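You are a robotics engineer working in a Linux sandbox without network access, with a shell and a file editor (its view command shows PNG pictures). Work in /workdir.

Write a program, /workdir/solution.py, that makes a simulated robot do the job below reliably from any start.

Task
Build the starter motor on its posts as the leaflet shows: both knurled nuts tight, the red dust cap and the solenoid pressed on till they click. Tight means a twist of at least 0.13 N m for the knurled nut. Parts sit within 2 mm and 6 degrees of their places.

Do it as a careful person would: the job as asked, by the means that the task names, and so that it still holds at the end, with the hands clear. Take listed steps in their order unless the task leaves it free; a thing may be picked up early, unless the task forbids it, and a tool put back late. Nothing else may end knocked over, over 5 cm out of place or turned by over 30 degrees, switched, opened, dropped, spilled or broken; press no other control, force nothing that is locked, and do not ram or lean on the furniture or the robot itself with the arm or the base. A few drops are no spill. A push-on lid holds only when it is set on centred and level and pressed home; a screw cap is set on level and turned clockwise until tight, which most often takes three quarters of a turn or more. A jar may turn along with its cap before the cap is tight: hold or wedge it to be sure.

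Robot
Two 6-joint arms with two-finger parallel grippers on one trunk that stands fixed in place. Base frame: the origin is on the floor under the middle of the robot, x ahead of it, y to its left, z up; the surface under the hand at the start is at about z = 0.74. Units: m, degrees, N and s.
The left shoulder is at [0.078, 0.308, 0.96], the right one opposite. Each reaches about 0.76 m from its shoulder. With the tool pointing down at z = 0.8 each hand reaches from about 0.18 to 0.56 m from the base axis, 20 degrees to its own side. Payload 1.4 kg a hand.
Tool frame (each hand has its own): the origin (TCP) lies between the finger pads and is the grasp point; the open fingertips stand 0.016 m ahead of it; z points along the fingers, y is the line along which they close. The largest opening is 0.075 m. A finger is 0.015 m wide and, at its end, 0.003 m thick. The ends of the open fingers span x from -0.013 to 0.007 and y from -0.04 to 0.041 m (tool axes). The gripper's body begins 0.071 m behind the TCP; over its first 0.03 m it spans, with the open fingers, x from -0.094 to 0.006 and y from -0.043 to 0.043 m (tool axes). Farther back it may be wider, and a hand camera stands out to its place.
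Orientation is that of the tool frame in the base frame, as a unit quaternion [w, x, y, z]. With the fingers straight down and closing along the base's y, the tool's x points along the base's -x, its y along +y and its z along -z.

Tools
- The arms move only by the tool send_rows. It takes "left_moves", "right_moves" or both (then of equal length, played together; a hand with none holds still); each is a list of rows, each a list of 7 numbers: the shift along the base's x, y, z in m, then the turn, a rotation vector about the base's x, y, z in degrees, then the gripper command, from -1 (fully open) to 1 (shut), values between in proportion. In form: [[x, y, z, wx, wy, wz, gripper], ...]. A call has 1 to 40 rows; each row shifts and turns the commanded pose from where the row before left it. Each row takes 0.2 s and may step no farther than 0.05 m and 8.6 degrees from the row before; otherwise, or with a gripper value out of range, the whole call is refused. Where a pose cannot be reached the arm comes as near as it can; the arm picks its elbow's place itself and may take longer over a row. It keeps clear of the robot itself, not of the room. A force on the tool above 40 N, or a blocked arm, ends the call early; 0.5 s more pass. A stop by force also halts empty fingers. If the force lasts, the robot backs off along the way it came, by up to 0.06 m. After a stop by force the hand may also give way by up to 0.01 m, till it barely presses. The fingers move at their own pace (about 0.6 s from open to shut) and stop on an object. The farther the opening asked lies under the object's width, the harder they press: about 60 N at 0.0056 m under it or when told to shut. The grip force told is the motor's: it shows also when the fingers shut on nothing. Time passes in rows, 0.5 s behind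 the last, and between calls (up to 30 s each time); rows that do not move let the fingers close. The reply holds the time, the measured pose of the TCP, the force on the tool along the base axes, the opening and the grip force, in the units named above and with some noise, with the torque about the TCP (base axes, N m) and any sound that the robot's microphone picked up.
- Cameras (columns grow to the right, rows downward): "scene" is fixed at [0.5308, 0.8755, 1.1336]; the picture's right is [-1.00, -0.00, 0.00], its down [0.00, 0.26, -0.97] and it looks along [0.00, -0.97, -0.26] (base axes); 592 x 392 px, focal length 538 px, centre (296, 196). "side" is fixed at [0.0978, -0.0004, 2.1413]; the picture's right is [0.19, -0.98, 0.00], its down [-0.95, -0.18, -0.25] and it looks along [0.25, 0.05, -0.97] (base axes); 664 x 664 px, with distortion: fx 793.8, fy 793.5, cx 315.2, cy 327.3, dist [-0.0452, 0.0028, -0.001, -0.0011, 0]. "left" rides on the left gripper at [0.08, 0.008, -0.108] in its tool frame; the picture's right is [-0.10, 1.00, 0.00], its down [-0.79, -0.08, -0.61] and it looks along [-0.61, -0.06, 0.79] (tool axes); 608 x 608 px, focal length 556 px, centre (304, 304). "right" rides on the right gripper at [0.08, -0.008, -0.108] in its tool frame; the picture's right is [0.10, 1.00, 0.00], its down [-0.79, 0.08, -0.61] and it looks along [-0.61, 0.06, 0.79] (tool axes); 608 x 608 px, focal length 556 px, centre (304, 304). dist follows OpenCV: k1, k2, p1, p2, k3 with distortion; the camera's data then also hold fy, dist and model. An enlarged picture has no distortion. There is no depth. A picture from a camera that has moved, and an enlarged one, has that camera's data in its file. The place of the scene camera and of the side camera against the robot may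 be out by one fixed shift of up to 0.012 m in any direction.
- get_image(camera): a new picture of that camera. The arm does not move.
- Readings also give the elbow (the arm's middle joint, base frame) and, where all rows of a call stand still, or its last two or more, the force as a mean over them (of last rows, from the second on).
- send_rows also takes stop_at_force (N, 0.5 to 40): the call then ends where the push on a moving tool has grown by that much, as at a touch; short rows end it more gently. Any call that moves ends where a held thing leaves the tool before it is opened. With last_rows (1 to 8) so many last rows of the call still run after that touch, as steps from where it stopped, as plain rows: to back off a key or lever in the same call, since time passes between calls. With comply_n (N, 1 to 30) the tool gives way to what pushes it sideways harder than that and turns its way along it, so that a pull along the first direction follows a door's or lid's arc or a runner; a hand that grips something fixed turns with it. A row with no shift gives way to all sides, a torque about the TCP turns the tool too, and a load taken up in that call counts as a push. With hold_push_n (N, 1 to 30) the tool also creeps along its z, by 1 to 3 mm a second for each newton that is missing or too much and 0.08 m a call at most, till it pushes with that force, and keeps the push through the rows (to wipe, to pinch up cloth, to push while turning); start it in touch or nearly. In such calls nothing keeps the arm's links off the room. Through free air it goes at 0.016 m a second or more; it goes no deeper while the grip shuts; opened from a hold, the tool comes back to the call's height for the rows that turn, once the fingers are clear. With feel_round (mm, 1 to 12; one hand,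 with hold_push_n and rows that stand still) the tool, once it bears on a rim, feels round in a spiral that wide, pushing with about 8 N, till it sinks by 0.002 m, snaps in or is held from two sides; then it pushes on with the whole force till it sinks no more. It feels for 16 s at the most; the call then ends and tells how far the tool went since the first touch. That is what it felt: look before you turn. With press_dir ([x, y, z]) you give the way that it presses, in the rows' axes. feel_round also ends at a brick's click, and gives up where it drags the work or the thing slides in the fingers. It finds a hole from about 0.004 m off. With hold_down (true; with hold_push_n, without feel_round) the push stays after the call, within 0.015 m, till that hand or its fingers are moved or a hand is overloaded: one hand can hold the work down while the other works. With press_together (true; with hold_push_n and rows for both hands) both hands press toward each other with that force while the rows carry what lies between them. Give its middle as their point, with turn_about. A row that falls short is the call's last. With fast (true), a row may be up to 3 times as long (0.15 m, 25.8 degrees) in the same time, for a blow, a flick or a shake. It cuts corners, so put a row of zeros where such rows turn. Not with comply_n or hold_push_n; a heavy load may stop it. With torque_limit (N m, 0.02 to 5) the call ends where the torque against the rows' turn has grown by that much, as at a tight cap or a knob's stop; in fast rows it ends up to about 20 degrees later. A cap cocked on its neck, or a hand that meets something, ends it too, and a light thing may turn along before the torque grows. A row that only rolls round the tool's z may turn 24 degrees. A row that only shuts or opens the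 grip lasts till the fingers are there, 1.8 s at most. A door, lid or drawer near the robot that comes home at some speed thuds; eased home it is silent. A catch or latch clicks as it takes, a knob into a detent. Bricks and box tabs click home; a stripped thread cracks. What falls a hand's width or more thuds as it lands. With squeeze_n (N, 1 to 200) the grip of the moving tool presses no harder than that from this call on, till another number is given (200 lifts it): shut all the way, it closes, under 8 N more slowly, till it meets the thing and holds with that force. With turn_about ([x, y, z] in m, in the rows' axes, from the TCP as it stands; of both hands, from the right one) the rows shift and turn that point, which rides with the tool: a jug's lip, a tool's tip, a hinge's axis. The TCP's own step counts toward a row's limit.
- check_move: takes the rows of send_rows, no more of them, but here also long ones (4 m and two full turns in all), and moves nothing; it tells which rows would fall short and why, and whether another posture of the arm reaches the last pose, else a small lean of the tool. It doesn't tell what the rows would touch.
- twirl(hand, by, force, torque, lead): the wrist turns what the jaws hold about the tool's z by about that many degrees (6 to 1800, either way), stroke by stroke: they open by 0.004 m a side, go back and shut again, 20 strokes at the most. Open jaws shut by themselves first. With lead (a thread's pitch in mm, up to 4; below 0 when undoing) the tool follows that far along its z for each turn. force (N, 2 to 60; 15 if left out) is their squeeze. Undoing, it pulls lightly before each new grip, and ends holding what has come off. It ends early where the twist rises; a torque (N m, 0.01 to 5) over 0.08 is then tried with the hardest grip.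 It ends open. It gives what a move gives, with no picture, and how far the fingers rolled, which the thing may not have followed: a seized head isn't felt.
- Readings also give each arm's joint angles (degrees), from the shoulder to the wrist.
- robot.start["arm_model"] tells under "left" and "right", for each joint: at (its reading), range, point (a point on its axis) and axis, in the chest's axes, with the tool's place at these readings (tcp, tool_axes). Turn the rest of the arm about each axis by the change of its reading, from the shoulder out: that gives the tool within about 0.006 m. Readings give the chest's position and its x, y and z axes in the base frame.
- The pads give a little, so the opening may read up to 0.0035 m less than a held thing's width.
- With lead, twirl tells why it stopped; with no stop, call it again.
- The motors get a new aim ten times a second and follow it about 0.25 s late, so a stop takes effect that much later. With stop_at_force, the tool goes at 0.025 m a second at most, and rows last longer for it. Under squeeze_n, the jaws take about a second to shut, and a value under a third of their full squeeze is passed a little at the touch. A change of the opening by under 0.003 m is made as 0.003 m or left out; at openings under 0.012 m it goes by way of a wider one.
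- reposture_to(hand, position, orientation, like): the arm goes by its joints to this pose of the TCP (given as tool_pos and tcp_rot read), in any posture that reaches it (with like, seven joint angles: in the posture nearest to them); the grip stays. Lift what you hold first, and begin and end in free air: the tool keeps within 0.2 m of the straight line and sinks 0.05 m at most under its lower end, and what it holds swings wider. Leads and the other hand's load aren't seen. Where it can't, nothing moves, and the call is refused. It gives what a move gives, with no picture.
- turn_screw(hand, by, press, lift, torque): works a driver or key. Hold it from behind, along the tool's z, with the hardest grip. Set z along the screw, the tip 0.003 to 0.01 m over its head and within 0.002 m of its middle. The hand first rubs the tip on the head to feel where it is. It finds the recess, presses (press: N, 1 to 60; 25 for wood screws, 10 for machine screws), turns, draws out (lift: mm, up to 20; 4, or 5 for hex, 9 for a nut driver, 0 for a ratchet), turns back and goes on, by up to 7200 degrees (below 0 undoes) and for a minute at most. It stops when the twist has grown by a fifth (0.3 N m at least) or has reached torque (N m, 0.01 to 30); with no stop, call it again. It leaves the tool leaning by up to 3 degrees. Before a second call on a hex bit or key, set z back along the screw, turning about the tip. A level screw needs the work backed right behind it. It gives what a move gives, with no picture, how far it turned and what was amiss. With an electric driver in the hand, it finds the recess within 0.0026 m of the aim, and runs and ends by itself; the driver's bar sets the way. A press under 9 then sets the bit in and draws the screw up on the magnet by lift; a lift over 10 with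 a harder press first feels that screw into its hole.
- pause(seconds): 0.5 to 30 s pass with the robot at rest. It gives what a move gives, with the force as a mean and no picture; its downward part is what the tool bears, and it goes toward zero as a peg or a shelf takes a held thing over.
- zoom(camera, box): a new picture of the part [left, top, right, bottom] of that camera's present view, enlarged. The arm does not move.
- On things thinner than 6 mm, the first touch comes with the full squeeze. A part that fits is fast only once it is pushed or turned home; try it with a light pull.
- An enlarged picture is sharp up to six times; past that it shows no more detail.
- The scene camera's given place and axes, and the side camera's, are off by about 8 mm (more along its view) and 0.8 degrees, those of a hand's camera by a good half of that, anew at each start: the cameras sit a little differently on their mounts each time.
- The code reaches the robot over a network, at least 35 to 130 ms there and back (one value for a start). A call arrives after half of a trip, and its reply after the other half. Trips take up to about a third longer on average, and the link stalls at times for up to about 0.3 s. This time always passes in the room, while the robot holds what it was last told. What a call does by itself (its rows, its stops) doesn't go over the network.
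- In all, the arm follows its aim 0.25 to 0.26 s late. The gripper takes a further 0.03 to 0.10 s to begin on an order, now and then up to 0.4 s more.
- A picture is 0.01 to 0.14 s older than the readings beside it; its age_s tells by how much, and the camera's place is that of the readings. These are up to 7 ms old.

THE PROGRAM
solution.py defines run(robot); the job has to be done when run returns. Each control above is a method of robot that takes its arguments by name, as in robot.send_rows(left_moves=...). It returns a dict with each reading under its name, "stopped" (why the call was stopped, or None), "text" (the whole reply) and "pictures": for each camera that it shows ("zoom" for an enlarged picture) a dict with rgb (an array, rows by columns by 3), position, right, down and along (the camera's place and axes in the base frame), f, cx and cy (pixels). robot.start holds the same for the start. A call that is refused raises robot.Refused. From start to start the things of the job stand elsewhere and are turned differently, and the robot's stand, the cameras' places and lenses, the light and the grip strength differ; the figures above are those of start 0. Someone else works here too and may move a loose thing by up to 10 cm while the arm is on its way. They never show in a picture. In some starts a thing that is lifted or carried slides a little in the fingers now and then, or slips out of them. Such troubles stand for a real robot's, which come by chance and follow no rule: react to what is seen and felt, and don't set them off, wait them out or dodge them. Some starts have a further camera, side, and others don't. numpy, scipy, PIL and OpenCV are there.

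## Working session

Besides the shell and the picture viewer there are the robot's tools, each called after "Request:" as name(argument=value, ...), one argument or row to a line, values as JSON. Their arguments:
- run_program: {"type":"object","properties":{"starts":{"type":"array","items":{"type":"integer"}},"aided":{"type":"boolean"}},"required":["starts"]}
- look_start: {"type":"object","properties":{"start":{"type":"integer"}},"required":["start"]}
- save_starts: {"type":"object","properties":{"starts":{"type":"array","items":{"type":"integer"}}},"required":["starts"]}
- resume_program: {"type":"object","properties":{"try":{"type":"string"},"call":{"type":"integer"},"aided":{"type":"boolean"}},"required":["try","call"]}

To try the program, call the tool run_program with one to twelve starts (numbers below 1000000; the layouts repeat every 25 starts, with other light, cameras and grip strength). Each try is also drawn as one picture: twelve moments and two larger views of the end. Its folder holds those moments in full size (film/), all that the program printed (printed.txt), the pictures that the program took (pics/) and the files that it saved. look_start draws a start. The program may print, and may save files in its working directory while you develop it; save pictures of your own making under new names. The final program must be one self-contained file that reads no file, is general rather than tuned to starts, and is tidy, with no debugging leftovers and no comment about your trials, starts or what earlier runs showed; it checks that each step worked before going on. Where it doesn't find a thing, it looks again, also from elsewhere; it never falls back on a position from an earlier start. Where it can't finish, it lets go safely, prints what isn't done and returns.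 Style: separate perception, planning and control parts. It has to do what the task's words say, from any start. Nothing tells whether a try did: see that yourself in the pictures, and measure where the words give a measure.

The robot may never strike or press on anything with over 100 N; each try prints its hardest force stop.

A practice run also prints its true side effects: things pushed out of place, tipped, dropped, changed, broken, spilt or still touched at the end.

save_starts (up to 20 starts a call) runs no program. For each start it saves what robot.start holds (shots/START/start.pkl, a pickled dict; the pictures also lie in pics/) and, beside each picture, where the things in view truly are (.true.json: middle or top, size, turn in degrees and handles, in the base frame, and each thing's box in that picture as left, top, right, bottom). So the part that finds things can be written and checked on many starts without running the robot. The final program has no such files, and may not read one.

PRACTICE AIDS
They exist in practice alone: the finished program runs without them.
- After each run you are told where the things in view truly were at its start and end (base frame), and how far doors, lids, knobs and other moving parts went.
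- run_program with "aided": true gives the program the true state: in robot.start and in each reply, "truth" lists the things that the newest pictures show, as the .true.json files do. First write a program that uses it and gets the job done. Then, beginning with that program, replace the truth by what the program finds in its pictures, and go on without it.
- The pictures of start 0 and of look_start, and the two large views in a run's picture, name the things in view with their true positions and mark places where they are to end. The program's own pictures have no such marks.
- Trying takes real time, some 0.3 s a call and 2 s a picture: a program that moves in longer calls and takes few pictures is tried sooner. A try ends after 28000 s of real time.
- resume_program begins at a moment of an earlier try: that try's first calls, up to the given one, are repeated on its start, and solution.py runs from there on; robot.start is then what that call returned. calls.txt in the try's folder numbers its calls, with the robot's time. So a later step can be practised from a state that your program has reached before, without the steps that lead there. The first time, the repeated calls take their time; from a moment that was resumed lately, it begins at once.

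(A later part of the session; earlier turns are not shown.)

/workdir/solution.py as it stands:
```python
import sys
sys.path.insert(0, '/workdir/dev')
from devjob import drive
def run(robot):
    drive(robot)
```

```bash
cd /workdir && wc -l src/*.py && cat tools/build.py && diff -rq src src_045
```

```text
   106 src/a_geometry.py
    89 src/b_kinematics.py
   300 src/c_solids.py
   180 src/d_parts.py
     2 src/devnote.py
   274 src/e_fitting.py
   117 src/ee_colours.py
   132 src/f_calibration.py
   280 src/g_world.py
   372 src/h_grasps.py
   320 src/i_routes.py
   289 src/j_arms.py
   255 src/k_sight.py
   300 src/l_survey.py
   119 src/m_mover.py
   121 src/mm_scout.py
   180 src/n_handling.py
   426 src/o_insertion.py
   217 src/p_job.py
  4079 total
"""build.py [out]: joins src into one self-contained file"""
import ast,sys,re
HEAD='''"""Builds the starter motor on its posts.

Every part is a model of tubes and blocks. The hands' cameras find the parts, and measure them against the motor, by
fitting the edges of these models to pictures. A planner picks the hand and the grip for each part, with a regrip on
the board where one is needed. Each part is then lined up over its seat under the eyes of both cameras, let down,
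and checked where it sits before the next one is fetched.

Poses are 4 x 4 matrices in the base frame and in metres, unless a comment says otherwise. Angles are in degrees.
"""
import contextlib
import copy
import functools
import itertools
import math
from collections import namedtuple

import cv2
import numpy as np
from scipy.spatial import ConvexHull, KDTree
from scipy.spatial.transform import Rotation
'''
SECTIONS=[('Models: geometry, the arms, the parts and the work place','a_geometry b_kinematics c_solids d_parts g_world'),
          ('Perception','e_fitting ee_colours f_calibration k_sight l_survey'),
          ('Planning','h_grasps i_routes'),
          ('Control','j_arms m_mover mm_scout n_handling o_insertion'),
          ('The job','p_job')]
def clean(name):
    text=open(f'/workdir/src/{name}.py').read(); lines=text.split('\n'); drop=set()
    for node in ast.walk(ast.parse(text)):
        if isinstance(node,(ast.Import,ast.ImportFrom)) or (isinstance(node,ast.Expr) and isinstance(node.value,ast.Call) and getattr(node.value.func,'id','')=='note'):
            drop|=set(range(node.lineno-1,node.end_lineno))
    return '\n'.join(l for k,l in enumerate(lines) if k not in drop).strip('\n')
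out=HEAD
for title,names in SECTIONS:
    out+='\n\n# '+'='*118+'\n# '+title+'\n# '+'='*118+'\n\n'+'\n\n\n'.join(map(clean,names.split()))+'\n'
ast.parse(out); assert not re.search(r'\bnote\b',out)
open(sys.argv[1] if sys.argv[1:] else '/workdir/solution.py','w').write(out); print(out.count('\n'),'lines; longest',max(map(len,out.split('\n'))))
Files src/__pycache__/g_world.cpython-313.pyc and src_045/__pycache__/g_world.cpython-313.pyc differ
Files src/__pycache__/i_routes.cpython-313.pyc and src_045/__pycache__/i_routes.cpython-313.pyc differ
Files src/d_parts.py and src_045/d_parts.py differ
Files src/h_grasps.py and src_045/h_grasps.py differ
```

```bash
cd /workdir && cat src/p_job.py
```

```text
from o_insertion import *

ATTEMPTS, SEARCHES = 20, 6
SEAT_SIGHTS = (0, 0.7), (50, 0.55), (-40, 0.85), (-50, 0.5), (30, 0.8)


class Job:
    """Builds the motor step by step, and tries again where something goes wrong."""

    def __init__(self, robot):
        self.robot = robot
        self.calibration = Calibration(robot.start)
        self.world = World(self.calibration.bench())
        self.rig = Rig(robot, self.calibration)
        self.sight = Sight(robot, self.rig, self.calibration, self.world)
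        self.mover = Mover(self.rig, self.calibration, self.world)
        self.scout = Scout(self)
        self.last_seen, self.nuts_tight = {}, False
        self.seat_sights = itertools.cycle(SEAT_SIGHTS)

    def holder(self):
        return next((hand for hand in HANDS if self.rig.arms[hand].load), None)

    def way_to_fetch(self, step):
        """The first move for the handiest loose part of a step's kind, or else for another that is in its way."""
        world = self.world
        things = [thing for thing in world.loose if thing.kind is step.kind]
        things = [thing for thing in things if world.on_motor(thing.middle)] or things

        def cheapest(tight):
            plans = [next_transfer(Site(Setting(world, thing), thing.T, tight=tight), step) for thing in things]
            return min(plans, key=lambda plan: plan[1])[0]

        transfer = cheapest(False)
        if transfer is None and not world.on_motor(things[0].middle) and things[0].score > CLEAR_CREDIT:
            transfer = clearing_move(world, things[0], step) or cheapest(True)
        if transfer is None:
            world.doubt(things[0])
            raise Lost(step.kind, things[0].middle, "can't be gripped where it seems to lie")
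        return transfer

    def plan(self, step, direct):
        """The next move toward doing a step. Unless it may be direct, a held part is set down first."""
        if hand := self.holder():
            here = InHand(self.world, hand, self.rig.arms[hand].load)
            transfer = (here.setting.thing.kind is step.kind and next_transfer(here, step, direct)[0]) or way_down(here)
            if transfer is None:
                raise Stuck(f"there is no way to set the {here.setting.thing.kind.name} down")
        else:
            transfer = self.way_to_fetch(step)
        note("==", kind=transfer.target.thing.kind.name, hand=transfer.hand, cost=round(transfer.cost, 1), tilt=transfer.target.grips.tilt[transfer.give.index], lift=transfer.give.lift, direct=bool(transfer.target.step))
        return transfer

    def perform(self, skill):
        """Runs a skill. The pose of the hand at which one has failed is shunned from then on."""
        try:
            return skill.run()
        except Stuck:
            self.world.failed_tools.append((skill.hand, skill.planned))
            raise

    def look_at_seat(self, step):
        """Views of a step's seat from both hands, each time from other places."""
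        kind, views, (aside, steepness) = step.kind, [], next(self.seat_sights)
        points = apply(self.world.seat(step), np.array([heading(a) * kind.shape.girth * 0.8 + EZ * kind.height for a in range(0, 360, 45)]))
        for hand in HANDS:
            def preference(lines):
                length = np.linalg.norm(lines, axis=1)
                return 4 * length + np.abs(lines[:, 2] / length + steepness) + lines @ heading(SIDE[hand] * (90 + aside)) / length

            self.mover.park(other(hand))
            if self.mover.look_from(hand, points, (0.2, 0.25, 0.31), preference, self.world.motor()):
                views += self.sight.seat_views([hand], step)
        return views

    def check_seat(self, step, views):
        """Books a part as built if the views show it on its seat, and as loose if they show it near there."""
        world, kind, seat = self.world, step.kind, self.world.seat(step)
        if kind is NUT:
            seat = shifted(seat, EZ * (NutInsertion.THREAD - step.seat[2]) * MM)
        self.last_seen[kind] = seat[:3, 3]
        for again in (False, True):
            views = self.look_at_seat(step) if again or not views else views
            fit = self.sight.measure_seated(kind, seat, views)
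            seen = any(view.anchored for view in views) and fit.score > 0.45 + 0.1 * (kind is PLANET) and credit_for(kind, fit, views, world.motor()) > 0.25
            note("after", views, [(kind.shape, fit.seen_at), (world.motor_shape(), [world.bench] * 2)], fit=fit, moved=motion_between(seat, fit.T, seat[:3, 3]), anchors=np.array([v.anchor_score for v in views]), paint=round(painted(kind, fit, views, world.motor()), 2))
            if seen and is_seated(kind, fit.T, seat):
                world.built.append(Thing(kind, inv(world.bench) @ (fit.T if kind in LOOSELY_SEATED else seat)))
                if kind is PLANET:
                    world.turn_carrier(wrap(yaw_of(world.built[-1].middle), CARRIER.period))
                return True
        if seen:
            world.loose.append(Thing(kind, fit.T))
        return False

    def recover(self, trouble):
        """Takes both hands back into free air after a trouble."""
        note("TROUBLE", trouble=trouble)
        if isinstance(trouble, Lost):
            self.last_seen[trouble.kind] = trouble.where
        try:
            for hand, arm in self.rig.arms.items():
                if arm.grip > 0.99 and not arm.load:
                    self.rig.let_go(hand, arm.width + 10 * MM)
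                self.mover.back_out(hand)
            if isinstance(trouble, NoWay):
                with contextlib.suppress(NoWay):
                    self.mover.park_both()
        except Stuck as further:
            self.recover(further)

    def is_missing(self, kind):
        known = self.world.built + self.world.loose + [arm.load for arm in self.rig.arms.values() if arm.load]
        return sum(thing.kind is kind for thing in known) < sum(step.kind is kind for step in STEPS)

    def find_again(self, step):
        """Looks for a lost part. Tells whether it has turned up on its seat."""
        where = self.last_seen.get(step.kind)
        if where is not None and np.linalg.norm((where - self.world.seat(step)[:3, 3])[:2]) < 0.03 and self.check_seat(step, []):
            return True
        if self.is_missing(step.kind):
            self.scout.search(step.kind, where)
        return False

    def build(self, step):
        """Puts a part on its seat, by way of the board where it has to be gripped anew."""
        kind, world, failures, searches = step.kind, self.world, 0, 0
        world.failed_tools = []
        for _ in range(ATTEMPTS):
            searches += self.is_missing(kind)
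            if searches > SEARCHES:
                break
            try:
                for lost in [lost for lost in self.last_seen if lost is not kind and self.is_missing(lost)]:
                    self.scout.search(lost, self.last_seen.pop(lost))
                if self.is_missing(kind) and self.find_again(step):
                    return
                transfer = self.plan(step, direct=failures < 2)
                if not self.holder():
                    failures = 0
                    self.perform(Picking(self, transfer))
                if transfer.target.step is None:
                    self.perform(SettingDown(self, transfer))
                elif self.check_seat(step, self.perform(INSERTIONS.get(kind, Insertion)(self, transfer))):
                    return
            except Stuck as trouble:
                failures += 1 + isinstance(trouble, BadGrip)
                self.recover(trouble)
        raise Stuck(f"the {kind.name} could not be put in its place")

    def set_carrier(self):
        """Turns the carrier back to its place, where putting on the planets has moved it."""
        for attempt in range(7):
            try:
                self.sight.measure_planets(self.look_at_seat(*steps_of(CARRIER)))
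                if abs(self.world.carrier_turn) < 3.5 + 0.3 * attempt:
                    return
                self.perform(Nudging(self))
            except Stuck as trouble:
                self.recover(trouble)
        if abs(self.world.carrier_turn) > 6:
            raise Stuck("the planet carrier could not be turned to its place")

    def tighten(self):
        """Runs both nuts down before either is pulled tight, so that the bracket stays level."""
        far, near = zip(steps_of(NUT), [thing for thing in self.world.built if thing.kind is NUT])
        for (step, nut), tight in ((far, False), (near, True), (far, True)):
            self.world.failed_tools = []
            for _ in range(8):
                try:
                    self.perform(Tightening(self, step, nut, tight))
                    break
                except Stuck as trouble:
                    self.recover(trouble)
            else:
                raise Stuck("a nut could not be tightened")
        self.nuts_tight = True

    def prepare(self):
        self.scout.calibrate(view_of(self.robot.start["pictures"]["scene"]))
        self.scout.survey([step.kind for step in STEPS])

    def assemble(self):
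        for step in STEPS[len(self.world.built):]:
            self.build(step)
            if step is steps_of(PLANET)[-1]:
                self.set_carrier()
            if step is steps_of(NUT)[-1]:
                self.tighten()

    def stand_clear(self):
        """Sets down whatever is still held, and parks both hands."""
        for _ in range(4):
            try:
                if hand := self.holder():
                    transfer = way_down(InHand(self.world, hand, self.rig.arms[hand].load))
                    if transfer:
                        self.perform(SettingDown(self, transfer))
                self.mover.park_both()
                return
            except Stuck as trouble:
                self.recover(trouble)

    def left_to_do(self):
        return [f"fit the {step.kind.name}" for step in STEPS[len(self.world.built):]] + ["tighten the nuts"] * (not self.nuts_tight)


def run(robot):
    job = Job(robot)
    try:
        job.prepare()
        job.assemble()
    except Stuck as trouble:
        print(f"Stopped, since {trouble}. Not done: {', '.join(job.left_to_do())}.")
    else:
        print("The starter motor is built.")
    job.stand_clear()
```

```bash
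cd /workdir && cat src/d_parts.py
```

```text
from c_solids import *
from collections import namedtuple

TABLE_HEIGHT, BOARD_THICKNESS = 0.74, 12 * MM
BOARD_HALF, BOARD_MIDDLE = np.array([0.15, 0.275]), np.array([24.7, -14.85, -0.8]) * MM
STUD, SEAT, PIN_CIRCLE = 38.0, -58.0, 13.5
FULL_OPENING = 75 * MM
FINGER_SECTIONS = np.array([(16, 5.4, -5.45, 2.7), (5.5, 5.6, -14.9, 4.35), (-14.5, 7.4, -28.9, 6.55),
                            (-36, 7.4, -51.4, 15.6), (-51.5, 7.4, -77.4, 22), (-71, 7.4, -96, 25)])


def finger_shape(side):
    """A finger in the tool frame, its pad at y = 0. Each section gives z, front x, back x and thickness."""
    outlines = [[(front, 0, z), (front, side * thick, z), (back, side * thick, z), (back, 0, z)]
                for z, front, back, thick in FINGER_SECTIONS]
    return Shape([Block(a, b, "black") for a, b in zip(outlines, outlines[1:])])


FINGERS = {side: finger_shape(side) for side in (-1, 1)}
GRIPPER_BODY = Shape([box(-95, 7, -46, 46, -91, -67, "black"), box(-93, -73, -16, 16, -112, -91, "black"),
                      Tube(29, -195, -91, "black", at=(-44, 0))])
CAMERA_BODY = Shape([box(-20, 76, -12, 12, -131, -119, "black"),
                     Block(*([(x, y, z) for x, z in ((89, -105), (104, -120), (85, -139), (70, -124))]
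                             for y in (-22, 22)), "black")])


def gripper_bodies(tool, width):
    return [(FINGERS[side], tool @ pose(p=EY * side * width / 2)) for side in (-1, 1)] + [(GRIPPER_BODY, tool)]


def housing_shape():
    """The housing on its posts. Its frame is the bench frame: z up from the board along the motor's axis."""
    slot, seat_slot, seat = (-90, 27), (90, 45), (0, SEAT)
    solids = [Tube(32, 53, 63, "steel", 26.25, (0.4, 0.5, 0, 1.2), notch=slot),
              Tube(32, 43, 53, "steel", 19.75, (0.5, 0.4), notch=slot),
              Tube(26.25, 43, 54, "steel", 18.55, (0, 0, 0, 1.2), notch=slot),
              Tube(22.4, 7.6, 43, "steel", 18.55, (1,)), Tube(18.55, 7.6, 11, "steel", 5.5),
              Tube(23, 54, 63, "steel", 11.35, (0.4, 0.4, 0, 1.2), at=seat, notch=seat_slot),
              Tube(23, 43, 54, "steel", 5.6, (0.5, 0.4), at=seat, notch=seat_slot),
              Tube(9.9, -0.8, 43, "black", at=(0, -64))]
    for k in (-1, 1):
        post = (k * 53, 0)
        solids += [Tube(2.9, 54, 170, "steel", bevels=(0, 1), at=(k * STUD, 0)), Tube(9.9, -0.8, 43, "black", at=post),
                   Tube(10.95, 43, 54, "steel", 5.4, (0.4, 0.4), at=post),
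                   Tube(5, 43, 56, "steel", bevels=(0, 1), at=post),
                   box(k * 30, k * 46, -9.05, 9.05, 43, 54, "steel"), box(k * 6.6, k * 15.5, -41, -28, 43, 62.7, "steel")]
    return Shape(solids, slot=SLOT)


SLOT = box(-6.55, 6.55, -56, -16, 45, 63.5, "steel")
HOUSING = housing_shape()
BOARD_TOP = Shape([box(-150, 150, -275, 275, -1.2, -1, "board").placed(pose(p=BOARD_MIDDLE))])

# A place to grip: its width and extent along the part's axis (mm), where its middle lies in the tool's x and y
# (mm), and the turns about the part's axis at which it exists (None: all round).
Hold = namedtuple("Hold", "width z0 z1 at turns", defaults=((0, 0), None))


class Kind:
    """A kind of part. period is the turn after which it looks the same (0: any); flips: the same upside down.
    Spare holds serve only to take it from an awkward place."""

    def __init__(self, name, solids, holds, grams, period=0, flips=False, squeeze=40, stands=True, lying_tilt=90, spare_holds=()):
        self.name, self.shape, self.holds, self.spare_holds = name, Shape(solids), holds, spare_holds
        self.grams, self.period, self.flips, self.squeeze = grams, period, flips, squeeze
        self.stands, self.lying_tilt = stands, lying_tilt
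        self.height = self.shape.skin[:, 2].max()


def fork_solids():
    solids = [box(-12, 31.5, -4, 4, 0, 4.3, "white"), box(-0.25, 7.3, -6.1, 6.1, 4.3, 16, "white"),
              prism([(-11.8, 8.2), (-11.8, -8.2), (-15.7, -3.65), (-15.7, 3.65)], 0, 4.3, "white")]
    for k in (-1, 1):
        solids += [prism([(-31.5, k * 15.1), (-19.5, k * 15.1), (-22.7, k * 11.6), (-31.5, k * 11.6)], 0, 4.3, "white"),
                   prism([(-19.5, k * 15.1), (-11.8, k * 8.2), (-15.7, k * 3.65), (-22.7, k * 11.6)], 0, 4.3, "white")]
    return solids


def bar(width, z0, z1, middle, angle):
    """Holds, from either side, on a bar that runs at an angle through a point."""
    return [Hold(width, z0, z1, (turn(EZ, -a) @ [*middle, 0])[:2], (a,)) for a in (angle, angle + 180)]


def fork_holds():
    holds = bar(8, 0, 4.3, (20, 0), 0) + bar(30.2, 0, 4.3, (-26, 0), 0)
    for k in (-1, 1):
        holds += bar(5.2, 0, 4.3, (-17.4, k * 9.6), -k * 42) + bar(3.5, 0, 4.3, (-28, k * 13.35), 0)
    return holds


def walls(width, z0, z1, radius):
    return [Hold(width, z0, z1, (0, k * radius)) for k in (-1, 1)]


QUARTERS, THIRDS = (0, 90, 180, 270), (0, 120, 240)
PINION = Kind("pinion drive", [Tube(12.8, 0, 14.1, "dark", 5.2, rough=1.2), Tube(18, 14.1, 34.4, "brass", 5.2, (0.4, 0.4)),
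                               Tube(11, 34.4, 41.9, "dark", 5.2, (0, 0.3, 0, 1.5))],
              [Hold(22, 34.4, 42), Hold(36, 14, 34)], 180)
FORK = Kind("shift fork", fork_solids(), bar(7.55, 4.3, 16, (3.5, 0), 90) + bar(12.2, 4.3, 16, (3.5, 0), 0), 5, period=360,
            lying_tilt=0, spare_holds=fork_holds())
RING = Kind("ring gear", [Tube(26, 0, 3.9, "blue", 5.2, (0.6, 0, 0, 1.6)), Tube(26, 3.9, 20, "blue", 22.2, (0, 0, 0, 1)),
                          Tube(22.2, 3.9, 16, "blue", 21.4, outline=False)], [Hold(52, 1, 20), *walls(3.8, 5, 20, 24.1)], 55)
CARRIER = Kind("planet carrier", [Tube(5, 0, 55, "steel", bevels=(2,)), Tube(18.95, 55, 58.9, "steel", bevels=(0.6, 0.6))]
               + [Tube(2.45, 58.9, 67.1, "steel", bevels=(0, 0.6), at=heading(a)[:2] * PIN_CIRCLE) for a in THIRDS],
               [Hold(37.9, 55.3, 58.7), Hold(10, 2, 55)], 50, period=120, stands=False, lying_tilt=76)
PLANET = Kind("planet gear", [Tube(8.5, 0, 8, "dark", 2.68, rough=0.4)], [Hold(16, 0, 8)], 10, flips=True, squeeze=25)
TOOTH_PITCH = 24
TOOTHED_PLANET = Shape([Tube(7.03, 0, 8.1, "dark", 2.69)] + [Tooth((6.88, 1.05), (8.49, 0.4), 8.1, a, "dark") for a in range(0, 360, TOOTH_PITCH)])
COVER = Kind("gear cover plate", [Tube(22, 0, 3, "brass", 5.5, (1,)), Tube(26, 3, 5, "brass", 5.5, (0.3, 0.3)),
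                                  Tube(10, 5, 13, "brass", 5.5, (0, 0.3, 0, 1.5))], [Hold(20, 5, 13)], 80,
             lying_tilt=0)
ARMATURE = Kind("armature", [Tube(5.2, 0, 8.8, "dark", rough=0.5), Tube(5.1, 8.8, 24.3, "steel"),
                             Tube(18.7, 24.3, 32.2, "copper", rough=0.5), Tube(21.3, 32.2, 64.3, "dark", rough=0.4),
                             Tube(18.7, 64.3, 71, "copper", rough=0.5), Tube(12.4, 71, 87, "copper", rough=0.3),
                             Tube(4, 87, 102, "steel", bevels=(0, 1.2))],
                [Hold(24.6, 71, 87), Hold(42.4, 32, 64), Hold(8, 87, 101)], 480, squeeze=60, stands=False)
LABEL = Label(30.1, 31.3, 51.6, 180, 50)
FRAME = Kind("field frame", [Tube(30, 0, 80, "black", 26.36, (0.4, 0.4, 1.2, 1.2)),
                             Tube(26.36, 14, 66, "black", 22.2, (0, 0, 1.2, 1.2)), LABEL],
             [Hold(60, 0, 80), *walls(3.64, 66, 80, 28.2)], 460, period=360, squeeze=60)
BRUSH_PLATE = Kind("brush plate", [Tube(26, 0, 4, "brown", 13.25, (1,)), Tube(30, 4, 6, "brown", 13.25, (0.4, 0.4))]
                   + [box(14.75, 23.75, -5, 5, 6, 14, "gold", yaw=a) for a in QUARTERS]
                   + [box(12.9, 14.75, -3.75, 3.75, 7.5, 13, "black", yaw=a) for a in QUARTERS],
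                   [Hold(47.5, 6, 14, turns=QUARTERS), Hold(60, 4, 6)], 30, period=90, lying_tilt=0)
BRACKET = Kind("end bracket", [Tube(29.9, 0, 10, "steel", 26.5, (0.4, 0.3)), Tube(29.9, 10, 14, "steel", 4.26, (0.3, 0.4)),
                               Tube(9.9, 14, 24, "steel", 4.26, (0, 0.4))]
               + [Tube(7.95, 8, 14, "steel", 3.3, (0.3, 0.3), at=(k * STUD, 0), notch=(90 + 90 * k, 40)) for k in (-1, 1)]
               + [box(k * 28, k * 33, -6.5, 6.5, 8, 14, "steel") for k in (-1, 1)],
               [Hold(20, 14, 24), Hold(60, 0, 14)], 90, period=180, lying_tilt=0)
CAP = Kind("dust cap", [Tube(13, 0, 9.5, "red", 10, (0.3, 0.2)), Tube(13, 9.5, 12, "red", 0, (0.2, 1))],
           [Hold(26, 0, 11)], 5, squeeze=20)
NUT = Kind("knurled nut", [Tube(6.8, 0, 1.2, "gold", 3.3, (0, 0, 1.1)), Tube(8.85, 1.2, 12, "gold", 3.2, rough=0.25)],
           [Hold(18, 1, 12)], 15, squeeze=25)
PLUNGER = Kind("solenoid plunger", [Tube(11, 0, 34, "steel", bevels=(1, 1.3)), Tube(3.9, 34, 45, "steel", bevels=(0, 1.2))],
               [Hold(22, 0, 33), Hold(8, 34, 44)], 60)
SPRING = Kind("return spring", [Tube(6.05, 0, 20.6, "dark", 5.05, rough=0.3)], [Hold(12.6, 0, 20.6)], 5, flips=True, squeeze=15)
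SOLENOID = Kind("solenoid", [Tube(21, 0, 48, "brass", 11.35, (0.3, 0.3, 2)), Tube(20, 48, 62, "black", 0, (0, 2))]
                + [prism([heading(a)[:2] * 6.4 + (k * 10, 0) for a in range(0, 360, 60)], 62, 65.8, "copper") for k in (-1, 1)]
                + [Tube(3.4, 65.8, 72.6, "copper", at=(k * 10, 0)) for k in (-1, 1)], [Hold(42, 0, 48)], 300, period=180, squeeze=60)
HOLDERS = Shape([Tube(13.7, -0.8, top, "white", 5.5, (0, 0.5, 0, 0.8), at=at) for at, top in (((133.2, -80.3), 40.7), ((124.5, 120.1), 20.7))])
LEAFLET = Shape([Block(*([(x + dx, y, z) for x, y, z in ((0, -210, 2), (0, 210, 2), (149, 210, 259), (149, -210, 259))]
                         for dx in (4, 0)), "white")])
KINDS = (PINION, FORK, RING, CARRIER, PLANET, COVER, ARMATURE, FRAME, BRUSH_PLATE, BRACKET, CAP, NUT, PLUNGER, SPRING,
         SOLENOID)

# A tight spot on a part's way down: the height of its foot there, the height on the part that meets the spot, the
# play (all mm), and whether the spot belongs to the step's base rather than to the housing.
Gate = namedtuple("Gate", "height lead play on_base", defaults=(False,))
# A step of the leaflet. seat: x, y, z (mm) and turn of the part in the bench frame. slide: how far above its seat
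# the part is guided well enough to be let go. base: an earlier part, with play of its own, that this one goes onto.
# tilts: how the tool may lean against the part's axis. lean: how far the part is held leaning toward the motor's axis.
ANY_TILT = -180, 180
Step = namedtuple("Step", "kind seat gates slide base tilts lean", defaults=(None, ANY_TILT, 0))
STEPS = [Step(PINION, (0, 0, 11, 0), [Gate(40, 14, 1.7)], 22),
         Step(FORK, (0, -27.8, 46, -90), [Gate(58.7, 4, 0.9), Gate(52.5, 0, 1.3)], 8),
         Step(RING, (0, 0, 54, 0), [Gate(63, 0, 2.0)], 4),
         Step(CARRIER, (0, 0, 3, 0), [Gate(58, 0, 2.2)], 36),
         *[Step(PLANET, (*heading(a)[:2] * PIN_CIRCLE, 62, 0), [Gate(74, 0, 1.5, True), Gate(70, 0, 0.9, True)], 10, CARRIER,
                (-45, -10), 7) for a in THIRDS],
         Step(COVER, (0, 0, 71, 0), [Gate(74, 0, 1.8)], 0),
         Step(ARMATURE, (0, 0, 62, 0), [Gate(84, 0, 1.6)], 0),
         Step(FRAME, (0, 0, 63, 0), [Gate(170, 0, 4), Gate(112, 14, 2.2, True), Gate(76, 0, 1.5)], 4, ARMATURE),
         Step(BRUSH_PLATE, (0, 0, 139, 45), [Gate(170, 0, 4), Gate(149, 0, 1.0, True)], 0, ARMATURE),
         Step(BRACKET, (0, 0, 145, 0), [Gate(162, 8, 1.3)], 4),
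         Step(CAP, (0, 0, 160, 0), [Gate(169, 0, 1.0)], 0),
         *[Step(NUT, (k * STUD, 0, 159, 0), [Gate(170, 0, 1.2)], 0) for k in (1, -1)],
         Step(PLUNGER, (0, SEAT, 54, 0), [Gate(63, 0, 1.7)], 3),
         Step(SPRING, (0, SEAT, 88.7, 0), [Gate(99.7, 0, 1.9, True)], 4, PLUNGER),
         Step(SOLENOID, (0, SEAT, 63, 0), [Gate(110, 0, 4, True), Gate(88, 0, 2.5, True)], 0, PLUNGER)]


def seat_pose(step):
    return pose(turn(EZ, step.seat[3]), np.array(step.seat[:3]) * MM)


def steps_of(kind):
    return [step for step in STEPS if step.kind is kind]


PLANET_SET = Shape([solid.placed(seat_pose(step)) for step in steps_of(PLANET) for solid in PLANET.shape.solids])
```

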